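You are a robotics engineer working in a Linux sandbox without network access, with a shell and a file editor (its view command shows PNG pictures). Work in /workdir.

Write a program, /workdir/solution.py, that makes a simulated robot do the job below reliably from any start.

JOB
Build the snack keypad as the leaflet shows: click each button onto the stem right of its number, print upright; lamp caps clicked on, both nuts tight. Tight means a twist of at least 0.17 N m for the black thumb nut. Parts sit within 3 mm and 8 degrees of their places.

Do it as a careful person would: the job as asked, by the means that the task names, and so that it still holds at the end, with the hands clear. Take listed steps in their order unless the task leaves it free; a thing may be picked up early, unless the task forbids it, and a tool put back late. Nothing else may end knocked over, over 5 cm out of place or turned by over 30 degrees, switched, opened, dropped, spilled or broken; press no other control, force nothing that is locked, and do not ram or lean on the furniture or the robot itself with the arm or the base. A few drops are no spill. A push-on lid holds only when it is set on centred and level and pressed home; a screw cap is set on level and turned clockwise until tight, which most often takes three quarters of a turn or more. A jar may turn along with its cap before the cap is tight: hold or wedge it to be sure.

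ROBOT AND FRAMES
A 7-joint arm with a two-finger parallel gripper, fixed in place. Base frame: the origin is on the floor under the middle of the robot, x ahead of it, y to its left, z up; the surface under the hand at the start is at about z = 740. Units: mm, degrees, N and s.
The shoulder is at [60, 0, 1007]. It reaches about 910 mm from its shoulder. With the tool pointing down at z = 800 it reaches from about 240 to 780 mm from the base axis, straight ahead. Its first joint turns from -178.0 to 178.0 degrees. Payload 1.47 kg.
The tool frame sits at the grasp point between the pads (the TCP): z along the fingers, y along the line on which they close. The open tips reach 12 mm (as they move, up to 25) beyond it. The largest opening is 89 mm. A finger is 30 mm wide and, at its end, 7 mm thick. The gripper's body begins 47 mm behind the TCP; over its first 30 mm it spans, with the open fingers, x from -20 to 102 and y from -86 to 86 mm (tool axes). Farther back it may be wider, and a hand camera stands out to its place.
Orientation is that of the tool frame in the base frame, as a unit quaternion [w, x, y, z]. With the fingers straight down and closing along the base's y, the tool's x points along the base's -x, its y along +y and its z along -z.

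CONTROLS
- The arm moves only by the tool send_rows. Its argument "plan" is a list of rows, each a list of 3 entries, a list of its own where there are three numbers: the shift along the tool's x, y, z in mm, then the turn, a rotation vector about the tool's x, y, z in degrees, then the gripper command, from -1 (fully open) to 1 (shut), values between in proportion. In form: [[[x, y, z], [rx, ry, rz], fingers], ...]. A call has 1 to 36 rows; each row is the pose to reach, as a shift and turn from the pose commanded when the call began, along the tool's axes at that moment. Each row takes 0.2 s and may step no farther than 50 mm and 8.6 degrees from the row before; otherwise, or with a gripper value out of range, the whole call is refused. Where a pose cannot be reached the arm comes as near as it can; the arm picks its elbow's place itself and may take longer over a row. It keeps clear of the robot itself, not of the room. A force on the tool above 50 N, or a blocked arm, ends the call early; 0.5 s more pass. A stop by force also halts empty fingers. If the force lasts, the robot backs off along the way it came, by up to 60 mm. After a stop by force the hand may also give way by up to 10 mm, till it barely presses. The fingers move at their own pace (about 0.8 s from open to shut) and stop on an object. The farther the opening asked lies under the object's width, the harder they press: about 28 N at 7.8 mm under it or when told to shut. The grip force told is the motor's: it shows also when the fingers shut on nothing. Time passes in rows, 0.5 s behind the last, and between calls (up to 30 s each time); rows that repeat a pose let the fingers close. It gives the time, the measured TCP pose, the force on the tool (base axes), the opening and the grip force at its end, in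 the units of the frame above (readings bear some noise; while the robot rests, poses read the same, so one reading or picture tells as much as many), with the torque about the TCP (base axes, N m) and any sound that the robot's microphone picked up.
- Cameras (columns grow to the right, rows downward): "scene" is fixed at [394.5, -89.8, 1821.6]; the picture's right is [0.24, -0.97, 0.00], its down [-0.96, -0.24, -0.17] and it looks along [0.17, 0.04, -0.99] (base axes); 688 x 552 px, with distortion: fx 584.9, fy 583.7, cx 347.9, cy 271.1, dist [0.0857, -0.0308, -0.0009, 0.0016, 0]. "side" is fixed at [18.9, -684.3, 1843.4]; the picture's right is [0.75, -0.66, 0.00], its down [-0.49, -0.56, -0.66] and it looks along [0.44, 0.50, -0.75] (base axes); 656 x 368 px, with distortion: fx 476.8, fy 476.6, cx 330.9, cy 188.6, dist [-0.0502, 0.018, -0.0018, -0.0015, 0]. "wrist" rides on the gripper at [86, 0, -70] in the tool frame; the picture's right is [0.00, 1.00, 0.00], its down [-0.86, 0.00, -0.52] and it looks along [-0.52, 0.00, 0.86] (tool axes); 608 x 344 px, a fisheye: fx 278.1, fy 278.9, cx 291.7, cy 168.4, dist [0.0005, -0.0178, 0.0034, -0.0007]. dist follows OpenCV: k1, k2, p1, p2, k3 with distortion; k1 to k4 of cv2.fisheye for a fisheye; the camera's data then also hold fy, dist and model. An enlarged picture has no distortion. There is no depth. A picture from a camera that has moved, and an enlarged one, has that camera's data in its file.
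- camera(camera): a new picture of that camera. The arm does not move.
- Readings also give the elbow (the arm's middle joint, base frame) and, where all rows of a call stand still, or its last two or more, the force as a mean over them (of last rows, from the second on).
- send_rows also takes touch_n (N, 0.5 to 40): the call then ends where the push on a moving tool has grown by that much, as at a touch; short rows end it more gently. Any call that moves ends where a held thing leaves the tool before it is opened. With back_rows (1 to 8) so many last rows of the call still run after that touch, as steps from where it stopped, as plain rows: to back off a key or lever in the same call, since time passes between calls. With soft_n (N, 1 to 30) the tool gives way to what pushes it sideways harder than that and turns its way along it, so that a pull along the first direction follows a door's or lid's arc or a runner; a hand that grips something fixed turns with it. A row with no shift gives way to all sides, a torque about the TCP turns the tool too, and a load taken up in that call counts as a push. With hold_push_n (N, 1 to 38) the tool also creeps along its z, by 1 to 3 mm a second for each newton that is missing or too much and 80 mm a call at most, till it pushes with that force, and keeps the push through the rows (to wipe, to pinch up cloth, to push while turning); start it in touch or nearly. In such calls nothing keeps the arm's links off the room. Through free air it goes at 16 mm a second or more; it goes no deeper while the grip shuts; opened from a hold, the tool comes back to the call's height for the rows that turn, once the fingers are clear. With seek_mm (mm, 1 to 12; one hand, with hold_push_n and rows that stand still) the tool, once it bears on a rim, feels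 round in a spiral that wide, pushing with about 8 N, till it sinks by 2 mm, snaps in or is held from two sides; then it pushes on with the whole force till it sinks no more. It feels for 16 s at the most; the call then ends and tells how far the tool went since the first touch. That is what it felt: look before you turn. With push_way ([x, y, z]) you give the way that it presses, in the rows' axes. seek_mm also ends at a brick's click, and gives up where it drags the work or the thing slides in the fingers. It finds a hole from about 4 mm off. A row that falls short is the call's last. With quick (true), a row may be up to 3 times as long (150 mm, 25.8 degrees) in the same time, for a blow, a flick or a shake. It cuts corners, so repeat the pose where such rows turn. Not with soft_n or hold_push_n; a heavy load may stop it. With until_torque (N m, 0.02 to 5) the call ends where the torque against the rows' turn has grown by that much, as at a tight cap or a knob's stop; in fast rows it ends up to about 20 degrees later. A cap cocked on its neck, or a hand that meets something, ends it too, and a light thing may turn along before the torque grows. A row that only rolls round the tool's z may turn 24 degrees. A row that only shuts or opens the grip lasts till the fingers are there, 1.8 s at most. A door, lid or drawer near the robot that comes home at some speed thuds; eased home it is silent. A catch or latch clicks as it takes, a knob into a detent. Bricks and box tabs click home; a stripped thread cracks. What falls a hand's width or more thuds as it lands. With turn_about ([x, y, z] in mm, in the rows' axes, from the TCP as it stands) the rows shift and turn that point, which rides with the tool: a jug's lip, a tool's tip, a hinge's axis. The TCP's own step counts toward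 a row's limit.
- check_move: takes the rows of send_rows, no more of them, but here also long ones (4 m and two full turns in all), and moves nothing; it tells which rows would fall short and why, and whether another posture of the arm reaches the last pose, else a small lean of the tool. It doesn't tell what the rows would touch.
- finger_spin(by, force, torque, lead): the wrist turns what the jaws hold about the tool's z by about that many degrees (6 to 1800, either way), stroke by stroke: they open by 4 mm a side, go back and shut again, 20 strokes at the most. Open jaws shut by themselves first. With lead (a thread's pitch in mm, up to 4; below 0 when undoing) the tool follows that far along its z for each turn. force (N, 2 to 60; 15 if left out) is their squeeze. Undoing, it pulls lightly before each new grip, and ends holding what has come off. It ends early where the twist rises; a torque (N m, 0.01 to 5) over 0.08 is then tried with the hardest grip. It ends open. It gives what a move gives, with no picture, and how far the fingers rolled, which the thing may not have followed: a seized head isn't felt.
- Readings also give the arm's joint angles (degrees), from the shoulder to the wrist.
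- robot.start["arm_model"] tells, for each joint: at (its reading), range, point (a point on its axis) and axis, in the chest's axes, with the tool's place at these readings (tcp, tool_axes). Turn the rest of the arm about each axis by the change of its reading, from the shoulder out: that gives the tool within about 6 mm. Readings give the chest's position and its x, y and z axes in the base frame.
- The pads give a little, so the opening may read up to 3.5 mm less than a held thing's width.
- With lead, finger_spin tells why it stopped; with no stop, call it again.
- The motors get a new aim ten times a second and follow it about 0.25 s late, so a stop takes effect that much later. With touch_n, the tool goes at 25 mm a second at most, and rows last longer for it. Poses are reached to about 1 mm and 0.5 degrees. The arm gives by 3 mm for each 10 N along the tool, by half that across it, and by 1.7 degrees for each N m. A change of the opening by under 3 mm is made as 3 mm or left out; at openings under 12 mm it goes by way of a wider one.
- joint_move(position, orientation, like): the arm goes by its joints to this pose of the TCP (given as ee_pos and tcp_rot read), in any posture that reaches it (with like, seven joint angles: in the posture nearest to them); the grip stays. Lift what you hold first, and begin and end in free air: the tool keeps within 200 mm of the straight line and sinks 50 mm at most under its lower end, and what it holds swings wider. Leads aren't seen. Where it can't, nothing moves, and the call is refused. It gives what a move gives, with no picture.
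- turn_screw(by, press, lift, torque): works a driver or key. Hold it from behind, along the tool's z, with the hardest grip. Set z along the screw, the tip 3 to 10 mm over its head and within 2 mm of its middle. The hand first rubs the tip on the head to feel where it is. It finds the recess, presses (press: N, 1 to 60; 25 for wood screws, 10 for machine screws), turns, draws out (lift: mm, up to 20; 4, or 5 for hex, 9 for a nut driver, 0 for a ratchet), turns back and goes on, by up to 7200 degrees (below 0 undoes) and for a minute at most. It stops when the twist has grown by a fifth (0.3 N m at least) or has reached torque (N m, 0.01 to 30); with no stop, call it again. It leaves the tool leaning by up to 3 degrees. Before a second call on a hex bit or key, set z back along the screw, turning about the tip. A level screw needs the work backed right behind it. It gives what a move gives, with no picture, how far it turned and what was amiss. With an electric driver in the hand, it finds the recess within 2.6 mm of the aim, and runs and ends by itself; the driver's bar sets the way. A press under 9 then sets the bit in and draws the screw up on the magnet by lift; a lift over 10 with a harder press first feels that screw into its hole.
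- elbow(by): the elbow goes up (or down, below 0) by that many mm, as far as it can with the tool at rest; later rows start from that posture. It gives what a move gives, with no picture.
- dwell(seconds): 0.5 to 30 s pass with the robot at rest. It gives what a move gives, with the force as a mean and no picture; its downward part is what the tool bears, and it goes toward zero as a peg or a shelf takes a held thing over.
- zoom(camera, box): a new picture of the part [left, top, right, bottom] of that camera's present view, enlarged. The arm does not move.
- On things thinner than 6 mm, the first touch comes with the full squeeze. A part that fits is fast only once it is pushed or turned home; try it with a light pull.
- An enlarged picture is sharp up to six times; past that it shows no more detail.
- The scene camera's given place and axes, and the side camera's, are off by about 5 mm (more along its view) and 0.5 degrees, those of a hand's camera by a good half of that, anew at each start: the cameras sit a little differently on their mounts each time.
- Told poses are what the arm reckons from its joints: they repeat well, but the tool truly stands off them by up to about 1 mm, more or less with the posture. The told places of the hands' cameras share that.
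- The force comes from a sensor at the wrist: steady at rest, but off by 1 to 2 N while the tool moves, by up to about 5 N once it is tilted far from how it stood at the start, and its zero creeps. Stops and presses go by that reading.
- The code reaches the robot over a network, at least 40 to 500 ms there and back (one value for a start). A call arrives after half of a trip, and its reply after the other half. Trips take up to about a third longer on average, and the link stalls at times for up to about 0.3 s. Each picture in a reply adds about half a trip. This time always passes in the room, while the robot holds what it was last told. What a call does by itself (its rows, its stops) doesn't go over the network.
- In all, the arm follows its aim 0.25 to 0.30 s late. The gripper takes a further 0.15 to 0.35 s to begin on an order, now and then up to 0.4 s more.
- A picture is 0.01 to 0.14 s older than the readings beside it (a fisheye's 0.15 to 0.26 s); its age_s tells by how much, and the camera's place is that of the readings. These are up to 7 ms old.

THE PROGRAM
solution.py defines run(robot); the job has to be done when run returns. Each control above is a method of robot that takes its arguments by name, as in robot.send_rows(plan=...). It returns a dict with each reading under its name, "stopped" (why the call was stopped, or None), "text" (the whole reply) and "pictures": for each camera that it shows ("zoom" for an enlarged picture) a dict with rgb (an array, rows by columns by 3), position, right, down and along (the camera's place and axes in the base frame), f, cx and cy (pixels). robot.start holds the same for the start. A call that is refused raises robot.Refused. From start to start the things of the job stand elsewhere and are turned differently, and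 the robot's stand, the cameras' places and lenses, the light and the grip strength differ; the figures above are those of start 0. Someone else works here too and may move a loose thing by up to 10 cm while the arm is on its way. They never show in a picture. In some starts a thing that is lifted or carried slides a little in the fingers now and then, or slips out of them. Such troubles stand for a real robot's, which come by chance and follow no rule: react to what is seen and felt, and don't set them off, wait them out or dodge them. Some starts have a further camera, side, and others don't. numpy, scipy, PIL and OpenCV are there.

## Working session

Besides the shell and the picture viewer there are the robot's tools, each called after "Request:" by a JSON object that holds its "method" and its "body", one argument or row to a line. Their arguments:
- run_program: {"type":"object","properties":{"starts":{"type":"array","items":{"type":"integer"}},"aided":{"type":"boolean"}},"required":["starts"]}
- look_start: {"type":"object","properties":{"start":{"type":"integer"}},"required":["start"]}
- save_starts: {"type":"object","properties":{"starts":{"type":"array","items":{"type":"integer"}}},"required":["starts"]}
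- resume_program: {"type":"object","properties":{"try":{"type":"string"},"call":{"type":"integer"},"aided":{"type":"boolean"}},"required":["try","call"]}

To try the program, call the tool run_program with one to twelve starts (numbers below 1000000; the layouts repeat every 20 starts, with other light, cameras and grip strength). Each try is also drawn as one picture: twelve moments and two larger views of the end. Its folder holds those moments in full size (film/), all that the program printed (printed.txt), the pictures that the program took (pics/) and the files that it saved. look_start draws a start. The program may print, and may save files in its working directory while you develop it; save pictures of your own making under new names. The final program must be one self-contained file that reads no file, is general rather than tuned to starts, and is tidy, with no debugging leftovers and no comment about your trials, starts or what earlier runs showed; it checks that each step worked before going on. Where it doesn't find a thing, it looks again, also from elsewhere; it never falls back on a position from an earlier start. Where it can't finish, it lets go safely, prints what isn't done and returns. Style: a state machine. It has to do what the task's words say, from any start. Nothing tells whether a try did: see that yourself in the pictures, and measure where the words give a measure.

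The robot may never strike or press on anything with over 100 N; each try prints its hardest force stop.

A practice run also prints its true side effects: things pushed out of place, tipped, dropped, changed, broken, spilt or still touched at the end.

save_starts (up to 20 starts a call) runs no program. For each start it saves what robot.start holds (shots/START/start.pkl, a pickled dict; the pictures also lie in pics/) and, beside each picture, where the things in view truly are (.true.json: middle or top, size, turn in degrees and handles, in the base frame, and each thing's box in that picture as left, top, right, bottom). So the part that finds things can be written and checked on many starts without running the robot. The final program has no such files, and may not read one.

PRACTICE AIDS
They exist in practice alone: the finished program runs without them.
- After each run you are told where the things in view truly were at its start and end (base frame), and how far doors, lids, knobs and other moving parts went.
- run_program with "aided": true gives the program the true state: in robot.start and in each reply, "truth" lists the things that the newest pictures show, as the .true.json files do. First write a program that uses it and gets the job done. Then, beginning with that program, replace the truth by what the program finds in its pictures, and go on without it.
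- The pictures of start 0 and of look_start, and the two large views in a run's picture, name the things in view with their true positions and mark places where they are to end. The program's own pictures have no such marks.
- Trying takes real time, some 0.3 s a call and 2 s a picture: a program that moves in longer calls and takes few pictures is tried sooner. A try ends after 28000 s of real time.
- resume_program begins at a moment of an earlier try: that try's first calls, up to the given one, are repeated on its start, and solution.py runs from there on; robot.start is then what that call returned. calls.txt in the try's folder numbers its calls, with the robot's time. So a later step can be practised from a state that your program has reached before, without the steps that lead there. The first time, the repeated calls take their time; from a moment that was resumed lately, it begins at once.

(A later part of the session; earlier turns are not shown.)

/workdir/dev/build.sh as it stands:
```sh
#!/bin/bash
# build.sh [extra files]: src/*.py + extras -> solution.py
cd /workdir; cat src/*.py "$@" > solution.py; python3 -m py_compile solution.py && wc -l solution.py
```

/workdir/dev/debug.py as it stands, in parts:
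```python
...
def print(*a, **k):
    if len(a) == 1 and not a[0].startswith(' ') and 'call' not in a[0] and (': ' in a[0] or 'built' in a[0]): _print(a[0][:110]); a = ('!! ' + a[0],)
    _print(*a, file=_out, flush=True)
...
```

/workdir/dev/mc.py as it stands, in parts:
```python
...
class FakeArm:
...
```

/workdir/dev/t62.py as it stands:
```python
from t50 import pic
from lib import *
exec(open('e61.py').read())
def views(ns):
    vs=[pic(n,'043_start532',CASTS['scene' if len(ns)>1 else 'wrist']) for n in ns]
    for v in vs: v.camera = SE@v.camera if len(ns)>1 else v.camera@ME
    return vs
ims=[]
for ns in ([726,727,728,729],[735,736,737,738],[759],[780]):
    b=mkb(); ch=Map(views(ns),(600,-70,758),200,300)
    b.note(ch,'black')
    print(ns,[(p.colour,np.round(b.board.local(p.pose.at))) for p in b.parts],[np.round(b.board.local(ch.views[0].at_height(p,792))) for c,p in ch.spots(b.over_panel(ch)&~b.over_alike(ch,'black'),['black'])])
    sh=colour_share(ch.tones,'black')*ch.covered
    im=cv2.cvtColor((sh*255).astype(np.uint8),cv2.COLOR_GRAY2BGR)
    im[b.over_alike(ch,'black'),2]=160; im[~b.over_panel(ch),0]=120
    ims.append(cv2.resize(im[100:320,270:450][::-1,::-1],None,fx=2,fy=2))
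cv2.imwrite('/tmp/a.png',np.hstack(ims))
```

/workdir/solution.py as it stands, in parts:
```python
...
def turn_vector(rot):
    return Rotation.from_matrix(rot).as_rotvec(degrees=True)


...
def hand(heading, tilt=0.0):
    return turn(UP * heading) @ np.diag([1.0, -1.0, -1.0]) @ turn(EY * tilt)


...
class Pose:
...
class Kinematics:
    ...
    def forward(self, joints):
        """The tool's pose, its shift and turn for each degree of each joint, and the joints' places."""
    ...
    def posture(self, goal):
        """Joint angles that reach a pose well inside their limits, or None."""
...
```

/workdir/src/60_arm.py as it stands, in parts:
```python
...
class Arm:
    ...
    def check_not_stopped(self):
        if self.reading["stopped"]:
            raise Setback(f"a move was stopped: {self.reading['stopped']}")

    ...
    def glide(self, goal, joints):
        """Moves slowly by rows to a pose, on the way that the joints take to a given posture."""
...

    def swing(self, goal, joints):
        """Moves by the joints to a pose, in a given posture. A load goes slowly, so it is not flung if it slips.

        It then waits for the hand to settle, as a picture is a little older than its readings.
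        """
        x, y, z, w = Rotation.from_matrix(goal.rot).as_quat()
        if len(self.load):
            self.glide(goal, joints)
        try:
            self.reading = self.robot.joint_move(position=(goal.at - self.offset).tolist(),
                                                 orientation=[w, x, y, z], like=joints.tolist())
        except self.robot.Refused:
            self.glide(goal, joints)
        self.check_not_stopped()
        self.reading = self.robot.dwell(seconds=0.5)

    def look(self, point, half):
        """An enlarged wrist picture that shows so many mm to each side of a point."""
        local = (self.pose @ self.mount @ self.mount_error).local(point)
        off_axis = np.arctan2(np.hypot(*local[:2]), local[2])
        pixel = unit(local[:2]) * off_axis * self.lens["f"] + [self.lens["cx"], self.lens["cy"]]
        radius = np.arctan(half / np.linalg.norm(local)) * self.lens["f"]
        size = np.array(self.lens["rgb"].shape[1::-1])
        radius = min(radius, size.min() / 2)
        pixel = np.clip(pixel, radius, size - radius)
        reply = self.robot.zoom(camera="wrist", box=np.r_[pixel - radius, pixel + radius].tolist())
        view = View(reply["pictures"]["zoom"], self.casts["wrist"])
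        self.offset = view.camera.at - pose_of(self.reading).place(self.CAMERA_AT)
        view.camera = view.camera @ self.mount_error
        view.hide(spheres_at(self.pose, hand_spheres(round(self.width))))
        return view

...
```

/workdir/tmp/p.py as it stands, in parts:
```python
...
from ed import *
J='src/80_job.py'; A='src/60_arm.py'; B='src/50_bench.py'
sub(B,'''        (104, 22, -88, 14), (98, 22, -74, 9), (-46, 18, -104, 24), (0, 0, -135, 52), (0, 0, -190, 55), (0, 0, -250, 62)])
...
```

Request:
{"method": "run_program", "body": {
  "starts": [512,515,517,523,526]
}}

```text
start 512: the program ran to its end; ended at 393 s after 208 calls; force stops 0; side effects: none; picture: runs/044_start512/film.png
truly, at the start (base frame, mm): face plate middle [655.0, 215.0, 772.0], turned -90.0 degrees; number button middle [629.0, -294.0, 757.0], turned -115.0 degrees; number button middle [633.0, -404.0, 757.0], turned -90.0 degrees; number button middle [324.0, -241.0, 749.0], turned -148.0 degrees; number button middle [522.0, -388.0, 757.0], turned -163.0 degrees; number button middle [410.0, -251.0, 749.0], turned -33.0 degrees; number button middle [577.0, -245.0, 757.0], turned -75.0 degrees; number button middle [576.0, -346.0, 757.0], turned -99.0 degrees; number button middle [586.0, -389.0, 757.0], turned 37.0 degrees; number button middle [420.0, -179.0, 749.0], turned -125.0 degrees; number button middle [630.0, -351.0, 757.0], turned -93.0 degrees; number button middle [578.0, -299.0, 757.0], turned -75.0 degrees; number button middle [653.0, -218.0, 757.0], turned -166.0 degrees; cancel button middle [510.0, 76.0, 757.0], turned 58.0 degrees; red lamp cap middle [403.0, -22.0, 747.0], turned -39.0 degrees; green lamp cap middle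 [434.0, 154.0, 747.0], turned 23.0 degrees
truly, at the end (base frame, mm): face plate middle [655.0, 215.0, 772.0], turned -90.0 degrees; number button middle [630.0, -13.0, 784.0], turned -91.0 degrees; number button middle [633.0, -404.0, 757.0], turned -90.0 degrees; number button middle [324.0, -241.0, 749.0], turned -148.0 degrees; number button middle [522.0, -388.0, 757.0], turned -163.0 degrees; number button middle [410.0, -251.0, 749.0], turned -33.0 degrees; number button middle [577.0, -245.0, 757.0], turned -75.0 degrees; number button middle [576.0, -346.0, 757.0], turned -99.0 degrees; number button middle [586.0, -389.0, 757.0], turned 37.0 degrees; number button middle [420.0, -179.0, 749.0], turned -125.0 degrees; number button middle [630.0, -351.0, 757.0], turned -93.0 degrees; number button middle [578.0, -299.0, 757.0], turned -75.0 degrees; number button middle [653.0, -218.0, 757.0], turned -166.0 degrees; cancel button middle [665.0, -127.0, 784.0], turned -90.0 degrees; red lamp cap middle [665.0, -4.0, 784.0], turned 80.0 degrees; green lamp cap middle [665.0, -34.0, 784.0], turned 18.0 degrees
[(124, [-15, 0, 16, 0, -4, 3, 3], 0.6), (62, [-1, 0, 1, 1, -1, 0, 1], 1.4), (151, [-3, -1, 3, 1, -1, 0, 1], 0.7), (57, [11, 0, -14, 1, 8, 0, -5], 1.1), (126, [15, 1, -20, 0, 14, 1, -8], 0.9), (25, [-7, 0, 8, 1, -4, -1, 3], 1.3)]

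start 515: the program ran to its end; ended at 308 s after 208 calls; force stops 0; side effects: none; picture: runs/044_start515/film.png
truly, at the start (base frame, mm): face plate middle [655.0, 315.0, 772.0], turned -90.0 degrees; number button middle [629.0, -194.0, 757.0], turned -115.0 degrees; number button middle [671.0, -294.0, 757.0], turned 60.0 degrees; number button middle [520.0, -195.0, 757.0], turned -93.0 degrees; number button middle [495.0, -296.0, 757.0], turned 164.0 degrees; number button middle [519.0, -251.0, 757.0], turned -99.0 degrees; number button middle [591.0, -116.0, 757.0], turned -73.0 degrees; number button middle [576.0, -246.0, 757.0], turned -99.0 degrees; number button middle [578.0, -300.0, 757.0], turned -108.0 degrees; number button middle [498.0, -100.0, 757.0], turned 26.0 degrees; number button middle [630.0, -251.0, 757.0], turned -93.0 degrees; number button middle [578.0, -199.0, 757.0], turned -75.0 degrees; number button middle [730.0, -106.0, 757.0], turned -179.0 degrees; cancel button middle [481.0, 277.0, 757.0], turned -59.0 degrees; red lamp cap middle [444.0, 103.0, 747.0], turned 52.0 degrees; green lamp cap middle [420.0, 175.0, 747.0], turned 137.0 degrees
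truly, at the end (base frame, mm): face plate middle [655.0, 315.0, 772.0], turned -90.0 degrees; number button middle [630.0, 87.0, 784.0], turned -91.0 degrees; number button middle [671.0, -294.0, 757.0], turned 60.0 degrees; number button middle [520.0, -195.0, 757.0], turned -93.0 degrees; number button middle [495.0, -296.0, 757.0], turned 164.0 degrees; number button middle [519.0, -251.0, 757.0], turned -99.0 degrees; number button middle [591.0, -116.0, 757.0], turned -73.0 degrees; number button middle [576.0, -246.0, 757.0], turned -99.0 degrees; number button middle [578.0, -300.0, 757.0], turned -108.0 degrees; number button middle [498.0, -100.0, 757.0], turned 26.0 degrees; number button middle [630.0, -251.0, 757.0], turned -93.0 degrees; number button middle [578.0, -199.0, 757.0], turned -75.0 degrees; number button middle [730.0, -106.0, 757.0], turned -179.0 degrees; cancel button middle [665.0, -27.0, 784.0], turned -88.0 degrees; red lamp cap middle [665.0, 96.0, 784.0], turned -79.0 degrees; green lamp cap middle [665.0, 66.0, 784.0], turned -119.0 degrees
[(119, [11, 0, -11, 0, 3, 3, -3], 0.9), (59, [1, 0, -2, 0, 1, 0, 0], 0.9), (132, [12, 0, -12, 0, 1, 2, -1], 0.9), (54, [2, 0, -2, 0, 1, 0, -1], 0.7), (34, [9, 0, -11, 0, 6, 0, -4], 0.6), (27, [-8, 0, 9, 0, -5, 0, 3], 1.3)]

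start 517: the program ran to its end; ended at 392 s after 228 calls; force stops 0; side effects: none; picture: runs/044_start517/film.png
truly, at the start (base frame, mm): face plate middle [705.0, 165.0, 772.0], turned -90.0 degrees; number button middle [679.0, -344.0, 757.0], turned -115.0 degrees; number button middle [683.0, -454.0, 757.0], turned -90.0 degrees; number button middle [556.0, -331.0, 757.0], turned 20.0 degrees; number button middle [400.0, -430.0, 749.0], turned 26.0 degrees; number button middle [446.0, -362.0, 749.0], turned -22.0 degrees; number button middle [627.0, -295.0, 757.0], turned -75.0 degrees; number button middle [626.0, -396.0, 757.0], turned -99.0 degrees; number button middle [628.0, -450.0, 757.0], turned -108.0 degrees; number button middle [443.0, -230.0, 749.0], turned -22.0 degrees; number button middle [680.0, -401.0, 757.0], turned -93.0 degrees; number button middle [628.0, -349.0, 757.0], turned -75.0 degrees; number button middle [683.0, -292.0, 757.0], turned -103.0 degrees; cancel button middle [571.0, 144.0, 757.0], turned -17.0 degrees; red lamp cap middle [597.0, 42.0, 755.0], turned -59.0 degrees; green lamp cap middle [405.0, 33.0, 747.0], turned 108.0 degrees
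truly, at the end (base frame, mm): face plate middle [705.0, 165.0, 772.0], turned -90.0 degrees; number button middle [679.0, -62.0, 784.0], turned -90.0 degrees; number button middle [683.0, -454.0, 757.0], turned -90.0 degrees; number button middle [556.0, -331.0, 757.0], turned 20.0 degrees; number button middle [400.0, -430.0, 749.0], turned 26.0 degrees; number button middle [446.0, -362.0, 749.0], turned -22.0 degrees; number button middle [627.0, -295.0, 757.0], turned -75.0 degrees; number button middle [626.0, -396.0, 757.0], turned -99.0 degrees; number button middle [628.0, -450.0, 757.0], turned -108.0 degrees; number button middle [443.0, -230.0, 749.0], turned -22.0 degrees; number button middle [680.0, -401.0, 757.0], turned -93.0 degrees; number button middle [628.0, -349.0, 757.0], turned -75.0 degrees; number button middle [683.0, -292.0, 757.0], turned -103.0 degrees; cancel button middle [715.0, -176.0, 784.0], turned -90.0 degrees; red lamp cap middle [714.0, -53.0, 784.0], turned -76.0 degrees; green lamp cap middle [714.0, -83.0, 784.0], turned -139.0 degrees
[(207, [-9, 1, 10, 0, -2, -3, 1], 1.0), (67, [0, 0, 0, 0, 0, -1, 0], 0.3), (60, [20, 0, -22, -1, 7, 6, -5], 0.7), (71, [6, 0, -9, 0, 7, 0, -4], 0.2), (52, [9, 2, -16, -1, 12, 1, -6], 0.8), (37, [-4, 0, 5, -1, -3, 1, 2], 1.8)]

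start 523: the program ran to its end; ended at 345 s after 213 calls; force stops 0; side effects: none; picture: runs/044_start523/film.png
truly, at the start (base frame, mm): face plate middle [655.0, 115.0, 772.0], turned -90.0 degrees; number button middle [629.0, -394.0, 757.0], turned -115.0 degrees; number button middle [685.0, -501.0, 757.0], turned 92.0 degrees; number button middle [453.0, -405.0, 751.0], turned 88.0 degrees; number button middle [453.0, -490.0, 749.0], turned 7.0 degrees; number button middle [519.0, -451.0, 757.0], turned -99.0 degrees; number button middle [577.0, -345.0, 757.0], turned -75.0 degrees; number button middle [576.0, -446.0, 757.0], turned -99.0 degrees; number button middle [578.0, -500.0, 757.0], turned -108.0 degrees; number button middle [503.0, -315.0, 757.0], turned -145.0 degrees; number button middle [630.0, -451.0, 757.0], turned -93.0 degrees; number button middle [578.0, -399.0, 757.0], turned -75.0 degrees; number button middle [630.0, -325.0, 757.0], turned -28.0 degrees; cancel button middle [485.0, 36.0, 757.0], turned 10.0 degrees; red lamp cap middle [532.0, -22.0, 755.0], turned 121.0 degrees; green lamp cap middle [535.0, 35.0, 755.0], turned 74.0 degrees
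truly, at the end (base frame, mm): face plate middle [655.0, 115.0, 772.0], turned -90.0 degrees; number button middle [630.0, -113.0, 784.0], turned -89.0 degrees; number button middle [685.0, -501.0, 757.0], turned 92.0 degrees; number button middle [453.0, -405.0, 751.0], turned 88.0 degrees; number button middle [453.0, -490.0, 749.0], turned 7.0 degrees; number button middle [519.0, -451.0, 757.0], turned -99.0 degrees; number button middle [577.0, -345.0, 757.0], turned -75.0 degrees; number button middle [576.0, -446.0, 757.0], turned -99.0 degrees; number button middle [578.0, -500.0, 757.0], turned -108.0 degrees; number button middle [503.0, -315.0, 757.0], turned -145.0 degrees; number button middle [630.0, -451.0, 757.0], turned -93.0 degrees; number button middle [578.0, -399.0, 757.0], turned -75.0 degrees; number button middle [630.0, -325.0, 757.0], turned -28.0 degrees; cancel button middle [665.0, -227.0, 784.0], turned -91.0 degrees; red lamp cap middle [665.0, -104.0, 784.0], turned -109.0 degrees; green lamp cap middle [665.0, -134.0, 784.0], turned 8.0 degrees
[(76, [27, 1, -28, 0, 3, 4, -2], 0.9), (52, [-7, 0, 9, 0, -5, 0, 3], 0.3), (196, [7, 1, -8, 1, 4, -3, -2], 1.7), (45, [12, 1, -16, 0, 12, 1, -7], 1.1), (73, [12, 1, -19, -1, 13, 1, -7], 0.7), (39, [-7, 0, 9, 0, -5, 0, 3], 1.0)]

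start 526: the program ran to its end; ended at 392 s after 253 calls; force stops 0; side effects: none; picture: runs/044_start526/film.png
truly, at the start (base frame, mm): face plate middle [705.0, 315.0, 772.0], turned -90.0 degrees; number button middle [679.0, -194.0, 757.0], turned -115.0 degrees; number button middle [735.0, -362.0, 757.0], turned 17.0 degrees; number button middle [570.0, -195.0, 757.0], turned -93.0 degrees; number button middle [560.0, -359.0, 757.0], turned -4.0 degrees; number button middle [569.0, -251.0, 757.0], turned -99.0 degrees; number button middle [634.0, -119.0, 757.0], turned -59.0 degrees; number button middle [626.0, -246.0, 757.0], turned -99.0 degrees; number button middle [658.0, -333.0, 757.0], turned 85.0 degrees; number button middle [574.0, -132.0, 757.0], turned 34.0 degrees; number button middle [751.0, -233.0, 757.0], turned -31.0 degrees; number button middle [628.0, -199.0, 757.0], turned -75.0 degrees; number button middle [683.0, -142.0, 757.0], turned -103.0 degrees; cancel button middle [488.0, 244.0, 749.0], turned 162.0 degrees; red lamp cap middle [423.0, 97.0, 747.0], turned -114.0 degrees; green lamp cap middle [504.0, 311.0, 747.0], turned 121.0 degrees
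truly, at the end (base frame, mm): face plate middle [705.0, 315.0, 772.0], turned -90.0 degrees; number button middle [680.0, 87.0, 784.0], turned -90.0 degrees; number button middle [735.0, -362.0, 757.0], turned 17.0 degrees; number button middle [570.0, -195.0, 757.0], turned -93.0 degrees; number button middle [560.0, -359.0, 757.0], turned -4.0 degrees; number button middle [569.0, -251.0, 757.0], turned -99.0 degrees; number button middle [634.0, -119.0, 757.0], turned -59.0 degrees; number button middle [626.0, -246.0, 757.0], turned -99.0 degrees; number button middle [658.0, -333.0, 757.0], turned 85.0 degrees; number button middle [574.0, -132.0, 757.0], turned 34.0 degrees; number button middle [751.0, -233.0, 757.0], turned -31.0 degrees; number button middle [628.0, -199.0, 757.0], turned -75.0 degrees; number button middle [683.0, -142.0, 757.0], turned -103.0 degrees; cancel button middle [715.0, -27.0, 784.0], turned -88.0 degrees; red lamp cap middle [715.0, 96.0, 784.0], turned -114.0 degrees; green lamp cap middle [715.0, 66.0, 784.0], turned 16.0 degrees
[(267, [31, 2, -32, -1, 4, 6, -2], 1.0), (71, [1, 0, -2, 1, 1, -1, 0], 0.7), (204, [18, 11, -29, 2, 24, -7, -13], 0.8), (53, [-3, 0, 5, 0, -4, 0, 2], 0.8), (53, [3, 0, -3, 0, 2, 0, -2], 1.4), (67, [10, 1, -16, 0, 12, 0, -6], 0.5), (139, [-6, 0, 9, 0, -6, 0, 3], 1.1), (26, [-6, 0, 9, 1, -6, 0, 3], 1.4)]
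```

```bash
cd /workdir/dev; cat > t65.py <<'E'
from t55 import *
K=FakeArm().joints
for at,hd,tilt in (((600,0,830),0,0),((760,100,830),30,0),((450,0,830),90,20),((680,0,840),0,20),((520,-100,800),0,62),((650,-200,800),120,62)):
    g=Pose(np.array(at,float),hand(hd,tilt)); q0=K.posture(g)
    if q0 is None: continue
    out=[]
    for sgn in (1,-1):
        q=q0.copy()
        while abs(q-q0).max()<32:
            t,J,_=K.forward(q); n=np.linalg.svd(J)[2][-1]; q=q+sgn*n*np.sign(n[2])*0.5
            t,J,_=K.forward(q); q=q+np.linalg.pinv(J)@np.r_[g.at-t.at,turn_vector(g.rot@t.rot.T)]
        out.append(np.round(K.forward((q+q0)/2)[0].at-g.at,1).tolist())
    print(at,hd,tilt,np.round(q0),out)
E
python3 t65.py; cd ..; bash dev/build.sh; python3 -m py_compile solution.py; awk 'length>120' solution.py | wc -l; grep -n "def swing_is_clear" -A6 solution.py
```

```text
(600, 0, 830) 0 0 [  0.  23.  -0. 111.  -0.  46.   0.] [[-4.2, 0.8, -8.8], [-4.2, -0.8, -8.8]]
(760, 100, 830) 30 0 [  8.  61.  -0.  47.  -0.  73. -22.] [[-5.6, 2.7, -10.0], [-4.6, -4.2, -10.0]]
(450, 0, 830) 90 20 [  -9.    1.    1.  141.   29.   44. -120.] [[-0.1, -0.0, -0.3], [-0.1, 0.1, -0.3]]
(680, 0, 840) 0 20 [  0.  26.  -0. 112.  -0.  22.   0.] [[-4.4, 3.0, -11.8], [-4.4, -3.0, -11.8]]
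(520, -100, 800) 0 62 [-27.  39.   2. 154. -22. -73.  -7.] [[-5.4, 1.6, -13.5], [-5.4, -0.9, -12.1]]
1898 solution.py
0
1339:    def swing_is_clear(self, start, end):
1340-        space, body = self.bench.space(), self.arm.body()
1341-        return all(space.room(np.vstack([spheres_at(self.joints.forward(joints)[0], body),
1342-                                         self.joints.links(joints)]), 30) > 18
1343-                   for joints in np.linspace(start, end, 16))
1344-
1345-    def way_to(self, goal, start, highest=200):
```

```bash
cd /workdir; python3 - <<'E'
f='src/60_arm.py'; s=open(f).read()
i,j=s.index('    def swing(self'),s.index('    def look(self')
s=s[:i]+'''    def take_posture(self, goal, joints):
        """Moves by the joints to a pose, in a given posture; by rows on the same way if that is refused."""
        x, y, z, w = Rotation.from_matrix(goal.rot).as_quat()
        try:
            self.reading = self.robot.joint_move(position=(goal.at - self.offset).tolist(),
                                                 orientation=[w, x, y, z], like=joints.tolist())
        except self.robot.Refused:
            self.glide(goal, joints)
        self.check_not_stopped()

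    def swing(self, goal, joints):
        """Goes to a pose and posture, and waits for the hand to settle, as a picture is older than its readings.

        A load is carried slowly, so that it is not flung if it slips, and in stages, as rows let the elbow drift.
        """
        if len(self.load):
            stages = 1 + int(abs(joints - self.angles).max() / 45)
            for angles in np.linspace(self.angles, joints, stages + 1)[1:-1]:
                stage = self.joints.forward(angles)[0]
                self.glide(stage, angles)
                self.take_posture(stage, angles)
            self.glide(goal, joints)
        self.take_posture(goal, joints)
        self.reading = self.robot.dwell(seconds=0.5)

'''+s[j:]
open(f,'w').write(s)
E
bash dev/build.sh; python3 -m py_compile solution.py; awk 'length>120' solution.py | wc -l; diff keep/solution_042.py solution.py | grep -c '^[<>]'; cd dev; sed -i "s/b.note(ch,'black')/b.note(ch,'black',FAINT_SPOT)/" t62.py; python3 t62.py | cut -c1-330; cd ..; cp solution.py keep/solution_045.py; rm -rf keep/src_045; cp -r src keep/src_045
```

```text
1907 solution.py
0
61
[726, 727, 728, 729] [('black', array([192., 132., -22.])), ('black', array([192.,  86., -22.])), ('black', array([192., 173., -22.])), ('black', array([192.,  43., -22.])), ('black', array([-26.,  78.,  20.]))] []
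[735, 736, 737, 738] [('black', array([192., 132., -22.])), ('black', array([192.,  84., -22.])), ('black', array([192., 174., -22.])), ('black', array([192.,  43., -22.])), ('black', array([-26.,  78.,  20.]))] []
[759] [('black', array([-208.,   97.,  -22.])), ('black', array([-207.,  150.,  -22.]))] []
[780] [('black', array([-215.,   80.,  -22.])), ('black', array([-215.,  128.,  -22.])), ('black', array([-27.,  79.,  20.]))] []
```

Request:
{"method": "run_program", "body": {
  "starts": [526,532,536,537,538,539,540,541,542,543,544,545]
}}

```text
start 526: the program ran to its end; ended at 1665 s after 878 calls; force stops 0; side effects: none; picture: runs/045_start526/film.png
truly, at the start (base frame, mm): face plate middle [705.0, 315.0, 772.0], turned -90.0 degrees; number button middle [679.0, -194.0, 757.0], turned -115.0 degrees; number button middle [735.0, -362.0, 757.0], turned 17.0 degrees; number button middle [570.0, -195.0, 757.0], turned -93.0 degrees; number button middle [560.0, -359.0, 757.0], turned -4.0 degrees; number button middle [569.0, -251.0, 757.0], turned -99.0 degrees; number button middle [634.0, -119.0, 757.0], turned -59.0 degrees; number button middle [626.0, -246.0, 757.0], turned -99.0 degrees; number button middle [658.0, -333.0, 757.0], turned 85.0 degrees; number button middle [574.0, -132.0, 757.0], turned 34.0 degrees; number button middle [751.0, -233.0, 757.0], turned -31.0 degrees; number button middle [628.0, -199.0, 757.0], turned -75.0 degrees; number button middle [683.0, -142.0, 757.0], turned -103.0 degrees; cancel button middle [488.0, 244.0, 749.0], turned 162.0 degrees; red lamp cap middle [423.0, 97.0, 747.0], turned -114.0 degrees; green lamp cap middle [504.0, 311.0, 747.0], turned 121.0 degrees
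truly, at the end (base frame, mm): face plate middle [659.0, 30.0, 789.0], turned -90.0 degrees; number button middle [680.0, 87.0, 784.0], turned -91.0 degrees; number button middle [680.0, 49.0, 784.0], turned -89.0 degrees; number button middle [680.0, 11.0, 784.0], turned -89.0 degrees; number button middle [680.0, -27.0, 784.0], turned -91.0 degrees; number button middle [644.0, 87.0, 784.0], turned -91.0 degrees; number button middle [644.0, 49.0, 784.0], turned -89.0 degrees; number button middle [644.0, 11.0, 784.0], turned -91.0 degrees; number button middle [644.0, -27.0, 784.0], turned -90.0 degrees; number button middle [608.0, 87.0, 784.0], turned -90.0 degrees; number button middle [608.0, 49.0, 784.0], turned -90.0 degrees; number button middle [608.0, 11.0, 784.0], turned -90.0 degrees; number button middle [608.0, -27.0, 784.0], turned -89.0 degrees; cancel button middle [715.0, -27.0, 784.0], turned -90.0 degrees; red lamp cap middle [715.0, 96.0, 784.0], turned -112.0 degrees; green lamp cap middle [715.0, 66.0, 784.0], turned 137.0 degrees
2: a move was stopped: stopped in row 6: the held thing left the tool; the commanded pose is now the measured one
The keypad is built.

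start 532: the program ran to its end; ended at 1517 s after 785 calls; force stops 0; side effects: none; picture: runs/045_start532/film.png
truly, at the start (base frame, mm): face plate middle [655.0, 215.0, 772.0], turned -90.0 degrees; number button middle [629.0, -294.0, 757.0], turned -115.0 degrees; number button middle [633.0, -404.0, 757.0], turned -90.0 degrees; number button middle [324.0, -241.0, 749.0], turned -148.0 degrees; number button middle [522.0, -388.0, 757.0], turned -163.0 degrees; number button middle [410.0, -251.0, 749.0], turned -33.0 degrees; number button middle [577.0, -245.0, 757.0], turned -75.0 degrees; number button middle [576.0, -346.0, 757.0], turned -99.0 degrees; number button middle [586.0, -389.0, 757.0], turned 37.0 degrees; number button middle [420.0, -179.0, 749.0], turned -125.0 degrees; number button middle [630.0, -351.0, 757.0], turned -93.0 degrees; number button middle [578.0, -299.0, 757.0], turned -75.0 degrees; number button middle [653.0, -218.0, 757.0], turned -166.0 degrees; cancel button middle [510.0, 76.0, 757.0], turned 58.0 degrees; red lamp cap middle [403.0, -22.0, 747.0], turned -39.0 degrees; green lamp cap middle [434.0, 154.0, 747.0], turned 23.0 degrees
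truly, at the end (base frame, mm): face plate middle [610.0, -70.0, 789.0], turned -90.0 degrees; number button middle [630.0, -13.0, 784.0], turned -91.0 degrees; number button middle [630.0, -51.0, 784.0], turned -89.0 degrees; number button middle [630.0, -89.0, 784.0], turned -89.0 degrees; number button middle [630.0, -127.0, 784.0], turned -89.0 degrees; number button middle [594.0, -13.0, 784.0], turned -90.0 degrees; number button middle [594.0, -51.0, 784.0], turned -92.0 degrees; number button middle [594.0, -89.0, 784.0], turned -90.0 degrees; number button middle [594.0, -127.0, 784.0], turned -90.0 degrees; number button middle [558.0, -13.0, 784.0], turned -89.0 degrees; number button middle [558.0, -51.0, 784.0], turned -90.0 degrees; number button middle [558.0, -89.0, 784.0], turned -90.0 degrees; number button middle [558.0, -127.0, 784.0], turned -90.0 degrees; cancel button middle [665.0, -127.0, 784.0], turned -91.0 degrees; red lamp cap middle [665.0, -4.0, 784.0], turned 81.0 degrees; green lamp cap middle [665.0, -34.0, 784.0], turned 19.0 degrees
plate: a move was stopped: stopped in row 14: the held thing left the tool; the commanded pose is now the measured one
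plate: it slipped out of the fingers
left nut: a move was stopped: stopped in row 6: the held thing left the tool; the commanded pose is now the measured one
The keypad is built.

start 536: the program ran to its end; ended at 1489 s after 787 calls; force stops 0; side effects: none; picture: runs/045_start536/film.png
truly, at the start (base frame, mm): face plate middle [705.0, 265.0, 772.0], turned -90.0 degrees; number button middle [679.0, -244.0, 757.0], turned -115.0 degrees; number button middle [736.0, -402.0, 757.0], turned -177.0 degrees; number button middle [570.0, -245.0, 757.0], turned -93.0 degrees; number button middle [589.0, -372.0, 757.0], turned -3.0 degrees; number button middle [528.0, -282.0, 757.0], turned -2.0 degrees; number button middle [627.0, -195.0, 757.0], turned -75.0 degrees; number button middle [649.0, -295.0, 757.0], turned 162.0 degrees; number button middle [653.0, -341.0, 757.0], turned 107.0 degrees; number button middle [527.0, -171.0, 757.0], turned -132.0 degrees; number button middle [758.0, -285.0, 757.0], turned 96.0 degrees; number button middle [628.0, -249.0, 757.0], turned -75.0 degrees; number button middle [683.0, -192.0, 757.0], turned -103.0 degrees; cancel button middle [552.0, 156.0, 757.0], turned 144.0 degrees; red lamp cap middle [509.0, 129.0, 747.0], turned 177.0 degrees; green lamp cap middle [599.0, 239.0, 755.0], turned 122.0 degrees
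truly, at the end (base frame, mm): face plate middle [661.0, -20.0, 789.0], turned -90.0 degrees; number button middle [680.0, 37.0, 784.0], turned -91.0 degrees; number button middle [680.0, -1.0, 784.0], turned -90.0 degrees; number button middle [680.0, -39.0, 784.0], turned -88.0 degrees; number button middle [680.0, -77.0, 784.0], turned -89.0 degrees; number button middle [644.0, 37.0, 784.0], turned -91.0 degrees; number button middle [644.0, -1.0, 784.0], turned -91.0 degrees; number button middle [644.0, -39.0, 784.0], turned -90.0 degrees; number button middle [644.0, -77.0, 784.0], turned -90.0 degrees; number button middle [608.0, 37.0, 784.0], turned -90.0 degrees; number button middle [608.0, -1.0, 784.0], turned -90.0 degrees; number button middle [608.0, -39.0, 784.0], turned -90.0 degrees; number button middle [608.0, -77.0, 784.0], turned -89.0 degrees; cancel button middle [715.0, -77.0, 784.0], turned -89.0 degrees; red lamp cap middle [715.0, 46.0, 784.0], turned -118.0 degrees; green lamp cap middle [715.0, 16.0, 784.0], turned -64.0 degrees
The keypad is built.

start 537: the program ran to its end; ended at 1702 s after 857 calls; force stops 0; side effects: none; picture: runs/045_start537/film.png
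truly, at the start (base frame, mm): face plate middle [705.0, 165.0, 772.0], turned -90.0 degrees; number button middle [679.0, -344.0, 757.0], turned -115.0 degrees; number button middle [683.0, -454.0, 757.0], turned -90.0 degrees; number button middle [556.0, -331.0, 757.0], turned 20.0 degrees; number button middle [400.0, -430.0, 749.0], turned 26.0 degrees; number button middle [446.0, -362.0, 749.0], turned -22.0 degrees; number button middle [627.0, -295.0, 757.0], turned -75.0 degrees; number button middle [626.0, -396.0, 757.0], turned -99.0 degrees; number button middle [628.0, -450.0, 757.0], turned -108.0 degrees; number button middle [443.0, -230.0, 749.0], turned -22.0 degrees; number button middle [680.0, -401.0, 757.0], turned -93.0 degrees; number button middle [628.0, -349.0, 757.0], turned -75.0 degrees; number button middle [683.0, -292.0, 757.0], turned -103.0 degrees; cancel button middle [571.0, 144.0, 757.0], turned -17.0 degrees; red lamp cap middle [597.0, 42.0, 755.0], turned -59.0 degrees; green lamp cap middle [405.0, 33.0, 747.0], turned 108.0 degrees
truly, at the end (base frame, mm): face plate middle [659.0, -121.0, 789.0], turned -90.0 degrees; number button middle [680.0, -63.0, 784.0], turned -90.0 degrees; number button middle [680.0, -101.0, 784.0], turned -88.0 degrees; number button middle [680.0, -139.0, 784.0], turned -90.0 degrees; number button middle [680.0, -177.0, 784.0], turned -90.0 degrees; number button middle [644.0, -63.0, 784.0], turned -89.0 degrees; number button middle [644.0, -101.0, 784.0], turned -90.0 degrees; number button middle [644.0, -139.0, 784.0], turned -91.0 degrees; number button middle [644.0, -177.0, 784.0], turned -89.0 degrees; number button middle [608.0, -63.0, 784.0], turned -91.0 degrees;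 number button middle [608.0, -101.0, 784.0], turned -91.0 degrees; number button middle [608.0, -139.0, 784.0], turned -90.0 degrees; number button middle [608.0, -177.0, 784.0], turned -90.0 degrees; cancel button middle [715.0, -177.0, 784.0], turned -91.0 degrees; red lamp cap middle [715.0, -54.0, 784.0], turned -102.0 degrees; green lamp cap middle [715.0, -84.0, 784.0], turned -139.0 degrees
C: it has turned in the fingers
The keypad is built.

start 538: the program ran to its end; ended at 1480 s after 737 calls; force stops 0; side effects: none; picture: runs/045_start538/film.png
truly, at the start (base frame, mm): face plate middle [655.0, 315.0, 772.0], turned -90.0 degrees; number button middle [629.0, -194.0, 757.0], turned -115.0 degrees; number button middle [706.0, -350.0, 757.0], turned 58.0 degrees; number button middle [520.0, -195.0, 757.0], turned -93.0 degrees; number button middle [538.0, -349.0, 757.0], turned 34.0 degrees; number button middle [519.0, -251.0, 757.0], turned -99.0 degrees; number button middle [608.0, -125.0, 757.0], turned 80.0 degrees; number button middle [576.0, -246.0, 757.0], turned -99.0 degrees; number button middle [611.0, -332.0, 757.0], turned -69.0 degrees; number button middle [521.0, -142.0, 757.0], turned -80.0 degrees; number button middle [704.0, -281.0, 757.0], turned 171.0 degrees; number button middle [578.0, -199.0, 757.0], turned -75.0 degrees; number button middle [660.0, -128.0, 757.0], turned 146.0 degrees; cancel button middle [476.0, 213.0, 757.0], turned 123.0 degrees; red lamp cap middle [345.0, 191.0, 747.0], turned -27.0 degrees; green lamp cap middle [436.0, 296.0, 747.0], turned -103.0 degrees
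truly, at the end (base frame, mm): face plate middle [611.0, 30.0, 789.0], turned -90.0 degrees; number button middle [630.0, 87.0, 784.0], turned -92.0 degrees; number button middle [630.0, 49.0, 784.0], turned -90.0 degrees; number button middle [630.0, 11.0, 784.0], turned -89.0 degrees; number button middle [630.0, -27.0, 784.0], turned -90.0 degrees; number button middle [594.0, 87.0, 784.0], turned -91.0 degrees; number button middle [594.0, 49.0, 784.0], turned -90.0 degrees; number button middle [594.0, 11.0, 784.0], turned -91.0 degrees; number button middle [594.0, -27.0, 784.0], turned -88.0 degrees; number button middle [558.0, 87.0, 784.0], turned -90.0 degrees; number button middle [558.0, 49.0, 784.0], turned -90.0 degrees; number button middle [558.0, 11.0, 784.0], turned -90.0 degrees; number button middle [558.0, -27.0, 784.0], turned -89.0 degrees; cancel button middle [665.0, -27.0, 784.0], turned -90.0 degrees; red lamp cap middle [664.0, 96.0, 784.0], turned -70.0 degrees; green lamp cap middle [665.0, 66.0, 784.0], turned -22.0 degrees
The keypad is built.

start 539: the program ran to its end; ended at 1882 s after 834 calls; force stops 0; side effects: none; picture: runs/045_start539/film.png
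truly, at the start (base frame, mm): face plate middle [705.0, 315.0, 772.0], turned -90.0 degrees; number button middle [679.0, -194.0, 757.0], turned -115.0 degrees; number button middle [731.0, -351.0, 757.0], turned -122.0 degrees; number button middle [570.0, -195.0, 757.0], turned -93.0 degrees; number button middle [529.0, -338.0, 757.0], turned -32.0 degrees; number button middle [569.0, -251.0, 757.0], turned -99.0 degrees; number button middle [627.0, -132.0, 757.0], turned 97.0 degrees; number button middle [660.0, -255.0, 757.0], turned -143.0 degrees; number button middle [628.0, -300.0, 757.0], turned -108.0 degrees; number button middle [404.0, -65.0, 749.0], turned 126.0 degrees; number button middle [740.0, -245.0, 757.0], turned -51.0 degrees; number button middle [628.0, -199.0, 757.0], turned -75.0 degrees; number button middle [683.0, -142.0, 757.0], turned -103.0 degrees; cancel button middle [553.0, 151.0, 757.0], turned 112.0 degrees; red lamp cap middle [418.0, 272.0, 747.0], turned -50.0 degrees; green lamp cap middle [560.0, 90.0, 755.0], turned 168.0 degrees
truly, at the end (base frame, mm): face plate middle [661.0, 31.0, 789.0], turned -90.0 degrees; number button middle [680.0, 87.0, 784.0], turned -91.0 degrees; number button middle [680.0, 49.0, 784.0], turned -89.0 degrees; number button middle [680.0, 11.0, 784.0], turned -89.0 degrees; number button middle [680.0, -27.0, 784.0], turned -90.0 degrees; number button middle [644.0, 87.0, 784.0], turned -90.0 degrees; number button middle [644.0, 49.0, 784.0], turned -91.0 degrees; number button middle [644.0, 11.0, 784.0], turned -90.0 degrees; number button middle [644.0, -27.0, 784.0], turned -89.0 degrees; number button middle [608.0, 87.0, 784.0], turned -91.0 degrees; number button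 middle [608.0, 49.0, 784.0], turned -90.0 degrees; number button middle [608.0, 11.0, 784.0], turned -90.0 degrees; number button middle [608.0, -27.0, 784.0], turned -90.0 degrees; cancel button middle [715.0, -27.0, 784.0], turned -91.0 degrees; red lamp cap middle [715.0, 96.0, 784.0], turned -103.0 degrees; green lamp cap middle [715.0, 66.0, 784.0], turned 161.0 degrees
The keypad is built.

start 540: the program ran to its end; ended at 1491 s after 787 calls; force stops 0; side effects: none; picture: runs/045_start540/film.png
truly, at the start (base frame, mm): face plate middle [705.0, 265.0, 772.0], turned -90.0 degrees; number button middle [679.0, -244.0, 757.0], turned -115.0 degrees; number button middle [697.0, -396.0, 757.0], turned 30.0 degrees; number button middle [570.0, -245.0, 757.0], turned -93.0 degrees; number button middle [558.0, -354.0, 757.0], turned 104.0 degrees; number button middle [569.0, -301.0, 757.0], turned -99.0 degrees; number button middle [627.0, -195.0, 757.0], turned -75.0 degrees; number button middle [626.0, -296.0, 757.0], turned -99.0 degrees; number button middle [628.0, -350.0, 757.0], turned -108.0 degrees; number button middle [565.0, -166.0, 757.0], turned 176.0 degrees; number button middle [779.0, -280.0, 757.0], turned 161.0 degrees; number button middle [628.0, -249.0, 757.0], turned -75.0 degrees; number button middle [687.0, -171.0, 757.0], turned 170.0 degrees; cancel button middle [584.0, 122.0, 757.0], turned -117.0 degrees; red lamp cap middle [445.0, 62.0, 747.0], turned 100.0 degrees; green lamp cap middle [600.0, 169.0, 755.0], turned -106.0 degrees
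truly, at the end (base frame, mm): face plate middle [660.0, -20.0, 789.0], turned -90.0 degrees; number button middle [680.0, 37.0, 784.0], turned -91.0 degrees; number button middle [680.0, -1.0, 784.0], turned -90.0 degrees; number button middle [680.0, -39.0, 784.0], turned -89.0 degrees; number button middle [680.0, -77.0, 784.0], turned -91.0 degrees; number button middle [644.0, 37.0, 784.0], turned -90.0 degrees; number button middle [644.0, -1.0, 784.0], turned -90.0 degrees; number button middle [644.0, -39.0, 784.0], turned -91.0 degrees; number button middle [644.0, -77.0, 784.0], turned -89.0 degrees; number button middle [608.0, 37.0, 784.0], turned -90.0 degrees; number button middle [608.0, -1.0, 784.0], turned -90.0 degrees; number button middle [608.0, -39.0, 784.0], turned -90.0 degrees; number button middle [608.0, -77.0, 784.0], turned -90.0 degrees; cancel button middle [715.0, -77.0, 784.0], turned -89.0 degrees; red lamp cap middle [715.0, 46.0, 784.0], turned -106.0 degrees; green lamp cap middle [715.0, 16.0, 784.0], turned 158.0 degrees
The keypad is built.

start 541: the program ran to its end; ended at 1743 s after 832 calls; force stops 0; side effects: none; picture: runs/045_start541/film.png
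truly, at the start (base frame, mm): face plate middle [755.0, 315.0, 772.0], turned -90.0 degrees; number button middle [729.0, -194.0, 757.0], turned -115.0 degrees; number button middle [763.0, -294.0, 757.0], turned 83.0 degrees; number button middle [620.0, -195.0, 757.0], turned -93.0 degrees; number button middle [622.0, -304.0, 757.0], turned -105.0 degrees; number button middle [551.0, -241.0, 751.0], turned 85.0 degrees; number button middle [681.0, -113.0, 757.0], turned 156.0 degrees; number button middle [676.0, -246.0, 757.0], turned -99.0 degrees; number button middle [678.0, -300.0, 757.0], turned -108.0 degrees; number button middle [593.0, -71.0, 757.0], turned 69.0 degrees; number button middle [730.0, -251.0, 757.0], turned -93.0 degrees; number button middle [678.0, -199.0, 757.0], turned -75.0 degrees; number button middle [761.0, -113.0, 757.0], turned 175.0 degrees; cancel button middle [587.0, 293.0, 757.0], turned -125.0 degrees; red lamp cap middle [587.0, 205.0, 755.0], turned 32.0 degrees; green lamp cap middle [611.0, 105.0, 755.0], turned -145.0 degrees
truly, at the end (base frame, mm): face plate middle [711.0, 29.0, 789.0], turned -90.0 degrees; number button middle [731.0, 87.0, 784.0], turned -91.0 degrees; number button middle [730.0, 49.0, 784.0], turned -89.0 degrees; number button middle [730.0, 11.0, 784.0], turned -90.0 degrees; number button middle [730.0, -27.0, 784.0], turned -90.0 degrees; number button middle [695.0, 87.0, 784.0], turned -90.0 degrees; number button middle [694.0, 49.0, 784.0], turned -90.0 degrees; number button middle [694.0, 11.0, 784.0], turned -90.0 degrees; number button middle [694.0, -27.0, 784.0], turned -89.0 degrees; number button middle [659.0, 87.0, 784.0], turned -91.0 degrees; number button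 middle [658.0, 49.0, 784.0], turned -90.0 degrees; number button middle [658.0, 11.0, 784.0], turned -91.0 degrees; number button middle [658.0, -27.0, 784.0], turned -90.0 degrees; cancel button middle [765.0, -27.0, 784.0], turned -91.0 degrees; red lamp cap middle [766.0, 96.0, 784.0], turned 85.0 degrees; green lamp cap middle [765.0, 66.0, 784.0], turned 22.0 degrees
The keypad is built.

start 542: the program ran to its end; ended at 1765 s after 814 calls; force stops 0; side effects: none; picture: runs/045_start542/film.png
truly, at the start (base frame, mm): face plate middle [655.0, 265.0, 772.0], turned -90.0 degrees; number button middle [629.0, -244.0, 757.0], turned -115.0 degrees; number button middle [700.0, -349.0, 757.0], turned -110.0 degrees; number button middle [520.0, -245.0, 757.0], turned -93.0 degrees; number button middle [522.0, -354.0, 757.0], turned -105.0 degrees; number button middle [496.0, -291.0, 757.0], turned 79.0 degrees; number button middle [577.0, -195.0, 757.0], turned -75.0 degrees; number button middle [576.0, -296.0, 757.0], turned -99.0 degrees; number button middle [573.0, -333.0, 757.0], turned 89.0 degrees; number button middle [483.0, -179.0, 757.0], turned 139.0 degrees; number button middle [630.0, -301.0, 757.0], turned -93.0 degrees; number button middle [578.0, -249.0, 757.0], turned -75.0 degrees; number button middle [633.0, -192.0, 757.0], turned -103.0 degrees; cancel button middle [367.0, 169.0, 749.0], turned -80.0 degrees; red lamp cap middle [365.0, 58.0, 747.0], turned 169.0 degrees; green lamp cap middle [444.0, 86.0, 747.0], turned -89.0 degrees
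truly, at the end (base frame, mm): face plate middle [609.0, -19.0, 789.0], turned -90.0 degrees; number button middle [630.0, 37.0, 784.0], turned -90.0 degrees; number button middle [630.0, -1.0, 784.0], turned -90.0 degrees; number button middle [630.0, -39.0, 784.0], turned -89.0 degrees; number button middle [630.0, -77.0, 784.0], turned -90.0 degrees; number button middle [594.0, 37.0, 784.0], turned -91.0 degrees; number button middle [594.0, -1.0, 784.0], turned -91.0 degrees; number button middle [594.0, -39.0, 784.0], turned -91.0 degrees; number button middle [594.0, -77.0, 784.0], turned -90.0 degrees; number button middle [558.0, 37.0, 784.0], turned -91.0 degrees; number button middle [558.0, -1.0, 784.0], turned -90.0 degrees; number button middle [558.0, -39.0, 784.0], turned -91.0 degrees; number button middle [558.0, -77.0, 784.0], turned -90.0 degrees; cancel button middle [665.0, -77.0, 784.0], turned -89.0 degrees; red lamp cap middle [665.0, 46.0, 784.0], turned -82.0 degrees; green lamp cap middle [665.0, 16.0, 784.0], turned -16.0 degrees
4: the fingers closed to 0.0 mm instead of 22 mm
The keypad is built.

start 543: the program ran to its end; ended at 1611 s after 838 calls; force stops 0; side effects: none; picture: runs/045_start543/film.png
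truly, at the start (base frame, mm): face plate middle [655.0, 115.0, 772.0], turned -90.0 degrees; number button middle [629.0, -394.0, 757.0], turned -115.0 degrees; number button middle [685.0, -501.0, 757.0], turned 92.0 degrees; number button middle [453.0, -405.0, 751.0], turned 88.0 degrees; number button middle [453.0, -490.0, 749.0], turned 7.0 degrees; number button middle [519.0, -451.0, 757.0], turned -99.0 degrees; number button middle [577.0, -345.0, 757.0], turned -75.0 degrees; number button middle [576.0, -446.0, 757.0], turned -99.0 degrees; number button middle [578.0, -500.0, 757.0], turned -108.0 degrees; number button middle [503.0, -315.0, 757.0], turned -145.0 degrees; number button middle [630.0, -451.0, 757.0], turned -93.0 degrees; number button middle [578.0, -399.0, 757.0], turned -75.0 degrees; number button middle [630.0, -325.0, 757.0], turned -28.0 degrees; cancel button middle [485.0, 36.0, 757.0], turned 10.0 degrees; red lamp cap middle [532.0, -22.0, 755.0], turned 121.0 degrees; green lamp cap middle [535.0, 35.0, 755.0], turned 74.0 degrees
truly, at the end (base frame, mm): face plate middle [610.0, -170.0, 789.0], turned -90.0 degrees; number button middle [630.0, -113.0, 784.0], turned -89.0 degrees; number button middle [630.0, -151.0, 784.0], turned -89.0 degrees; number button middle [630.0, -189.0, 784.0], turned -89.0 degrees; number button middle [630.0, -227.0, 784.0], turned -90.0 degrees; number button middle [594.0, -113.0, 784.0], turned -90.0 degrees; number button middle [594.0, -151.0, 784.0], turned -91.0 degrees; number button middle [594.0, -189.0, 784.0], turned -91.0 degrees; number button middle [594.0, -227.0, 784.0], turned -89.0 degrees; number button middle [558.0, -113.0, 784.0], turned -91.0 degrees; number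 button middle [558.0, -151.0, 784.0], turned -90.0 degrees; number button middle [558.0, -189.0, 784.0], turned -90.0 degrees; number button middle [558.0, -227.0, 784.0], turned -89.0 degrees; cancel button middle [665.0, -227.0, 784.0], turned -90.0 degrees; red lamp cap middle [665.0, -104.0, 784.0], turned 80.0 degrees; green lamp cap middle [665.0, -134.0, 784.0], turned 39.0 degrees
The keypad is built.

start 544: the program ran to its end; ended at 1647 s after 782 calls; force stops 0; side effects: none; picture: runs/045_start544/film.png
truly, at the start (base frame, mm): face plate middle [655.0, 215.0, 772.0], turned -90.0 degrees; number button middle [629.0, -294.0, 757.0], turned -115.0 degrees; number button middle [660.0, -422.0, 757.0], turned 92.0 degrees; number button middle [520.0, -295.0, 757.0], turned -93.0 degrees; number button middle [522.0, -404.0, 757.0], turned -105.0 degrees; number button middle [519.0, -351.0, 757.0], turned -99.0 degrees; number button middle [577.0, -245.0, 757.0], turned -75.0 degrees; number button middle [576.0, -346.0, 757.0], turned -99.0 degrees; number button middle [578.0, -400.0, 757.0], turned -108.0 degrees; number button middle [440.0, -177.0, 749.0], turned -170.0 degrees; number button middle [630.0, -351.0, 757.0], turned -93.0 degrees; number button middle [578.0, -299.0, 757.0], turned -75.0 degrees; number button middle [633.0, -242.0, 757.0], turned -103.0 degrees; cancel button middle [454.0, 93.0, 751.0], turned -92.0 degrees; red lamp cap middle [553.0, 173.0, 755.0], turned 143.0 degrees; green lamp cap middle [557.0, 205.0, 755.0], turned -5.0 degrees
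truly, at the end (base frame, mm): face plate middle [609.0, -71.0, 789.0], turned -90.0 degrees; number button middle [630.0, -13.0, 784.0], turned -91.0 degrees; number button middle [630.0, -51.0, 784.0], turned -89.0 degrees; number button middle [630.0, -89.0, 784.0], turned -88.0 degrees; number button middle [630.0, -127.0, 784.0], turned -91.0 degrees; number button middle [594.0, -13.0, 784.0], turned -90.0 degrees; number button middle [594.0, -51.0, 784.0], turned -91.0 degrees; number button middle [594.0, -89.0, 784.0], turned -91.0 degrees; number button middle [594.0, -127.0, 784.0], turned -89.0 degrees; number button middle [558.0, -13.0, 784.0], turned -91.0 degrees; number button middle [558.0, -51.0, 784.0], turned -91.0 degrees; number button middle [558.0, -89.0, 784.0], turned -90.0 degrees; number button middle [558.0, -127.0, 784.0], turned -89.0 degrees; cancel button middle [665.0, -127.0, 784.0], turned -90.0 degrees; red lamp cap middle [665.0, -4.0, 784.0], turned -69.0 degrees; green lamp cap middle [665.0, -34.0, 784.0], turned 34.0 degrees
C: a part is no longer where it was
The keypad is built.

start 545: the program ran to its end; ended at 2007 s after 853 calls; force stops 0; side effects: none; picture: runs/045_start545/film.png
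truly, at the start (base frame, mm): face plate middle [655.0, 215.0, 772.0], turned -90.0 degrees; number button middle [629.0, -294.0, 757.0], turned -115.0 degrees; number button middle [628.0, -445.0, 757.0], turned -84.0 degrees; number button middle [464.0, -286.0, 753.0], turned 23.0 degrees; number button middle [359.0, -392.0, 749.0], turned 43.0 degrees; number button middle [452.0, -363.0, 751.0], turned -86.0 degrees; number button middle [577.0, -245.0, 757.0], turned -75.0 degrees; number button middle [576.0, -346.0, 757.0], turned -99.0 degrees; number button middle [578.0, -400.0, 757.0], turned -108.0 degrees; number button middle [377.0, -144.0, 749.0], turned 23.0 degrees; number button middle [625.0, -362.0, 757.0], turned 138.0 degrees; number button middle [578.0, -299.0, 757.0], turned -75.0 degrees; number button middle [660.0, -249.0, 757.0], turned 14.0 degrees; cancel button middle [528.0, 82.0, 757.0], turned 28.0 degrees; red lamp cap middle [412.0, 44.0, 747.0], turned 178.0 degrees; green lamp cap middle [404.0, 119.0, 747.0], turned -136.0 degrees
truly, at the end (base frame, mm): face plate middle [611.0, -70.0, 789.0], turned -90.0 degrees; number button middle [630.0, -13.0, 784.0], turned -91.0 degrees; number button middle [630.0, -51.0, 784.0], turned -89.0 degrees; number button middle [630.0, -89.0, 784.0], turned -89.0 degrees; number button middle [630.0, -127.0, 784.0], turned -89.0 degrees; number button middle [594.0, -13.0, 784.0], turned -90.0 degrees; number button middle [594.0, -51.0, 784.0], turned -91.0 degrees; number button middle [594.0, -89.0, 784.0], turned -90.0 degrees; number button middle [594.0, -127.0, 784.0], turned -89.0 degrees; number button middle [558.0, -13.0, 784.0], turned -89.0 degrees; number button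 middle [558.0, -51.0, 784.0], turned -90.0 degrees; number button middle [558.0, -89.0, 784.0], turned -90.0 degrees; number button middle [558.0, -127.0, 784.0], turned -89.0 degrees; cancel button middle [665.0, -127.0, 784.0], turned -90.0 degrees; red lamp cap middle [665.0, -4.0, 784.0], turned -80.0 degrees; green lamp cap middle [665.0, -34.0, 784.0], turned -112.0 degrees
green cap: a part is no longer where it was
The keypad is built.
```

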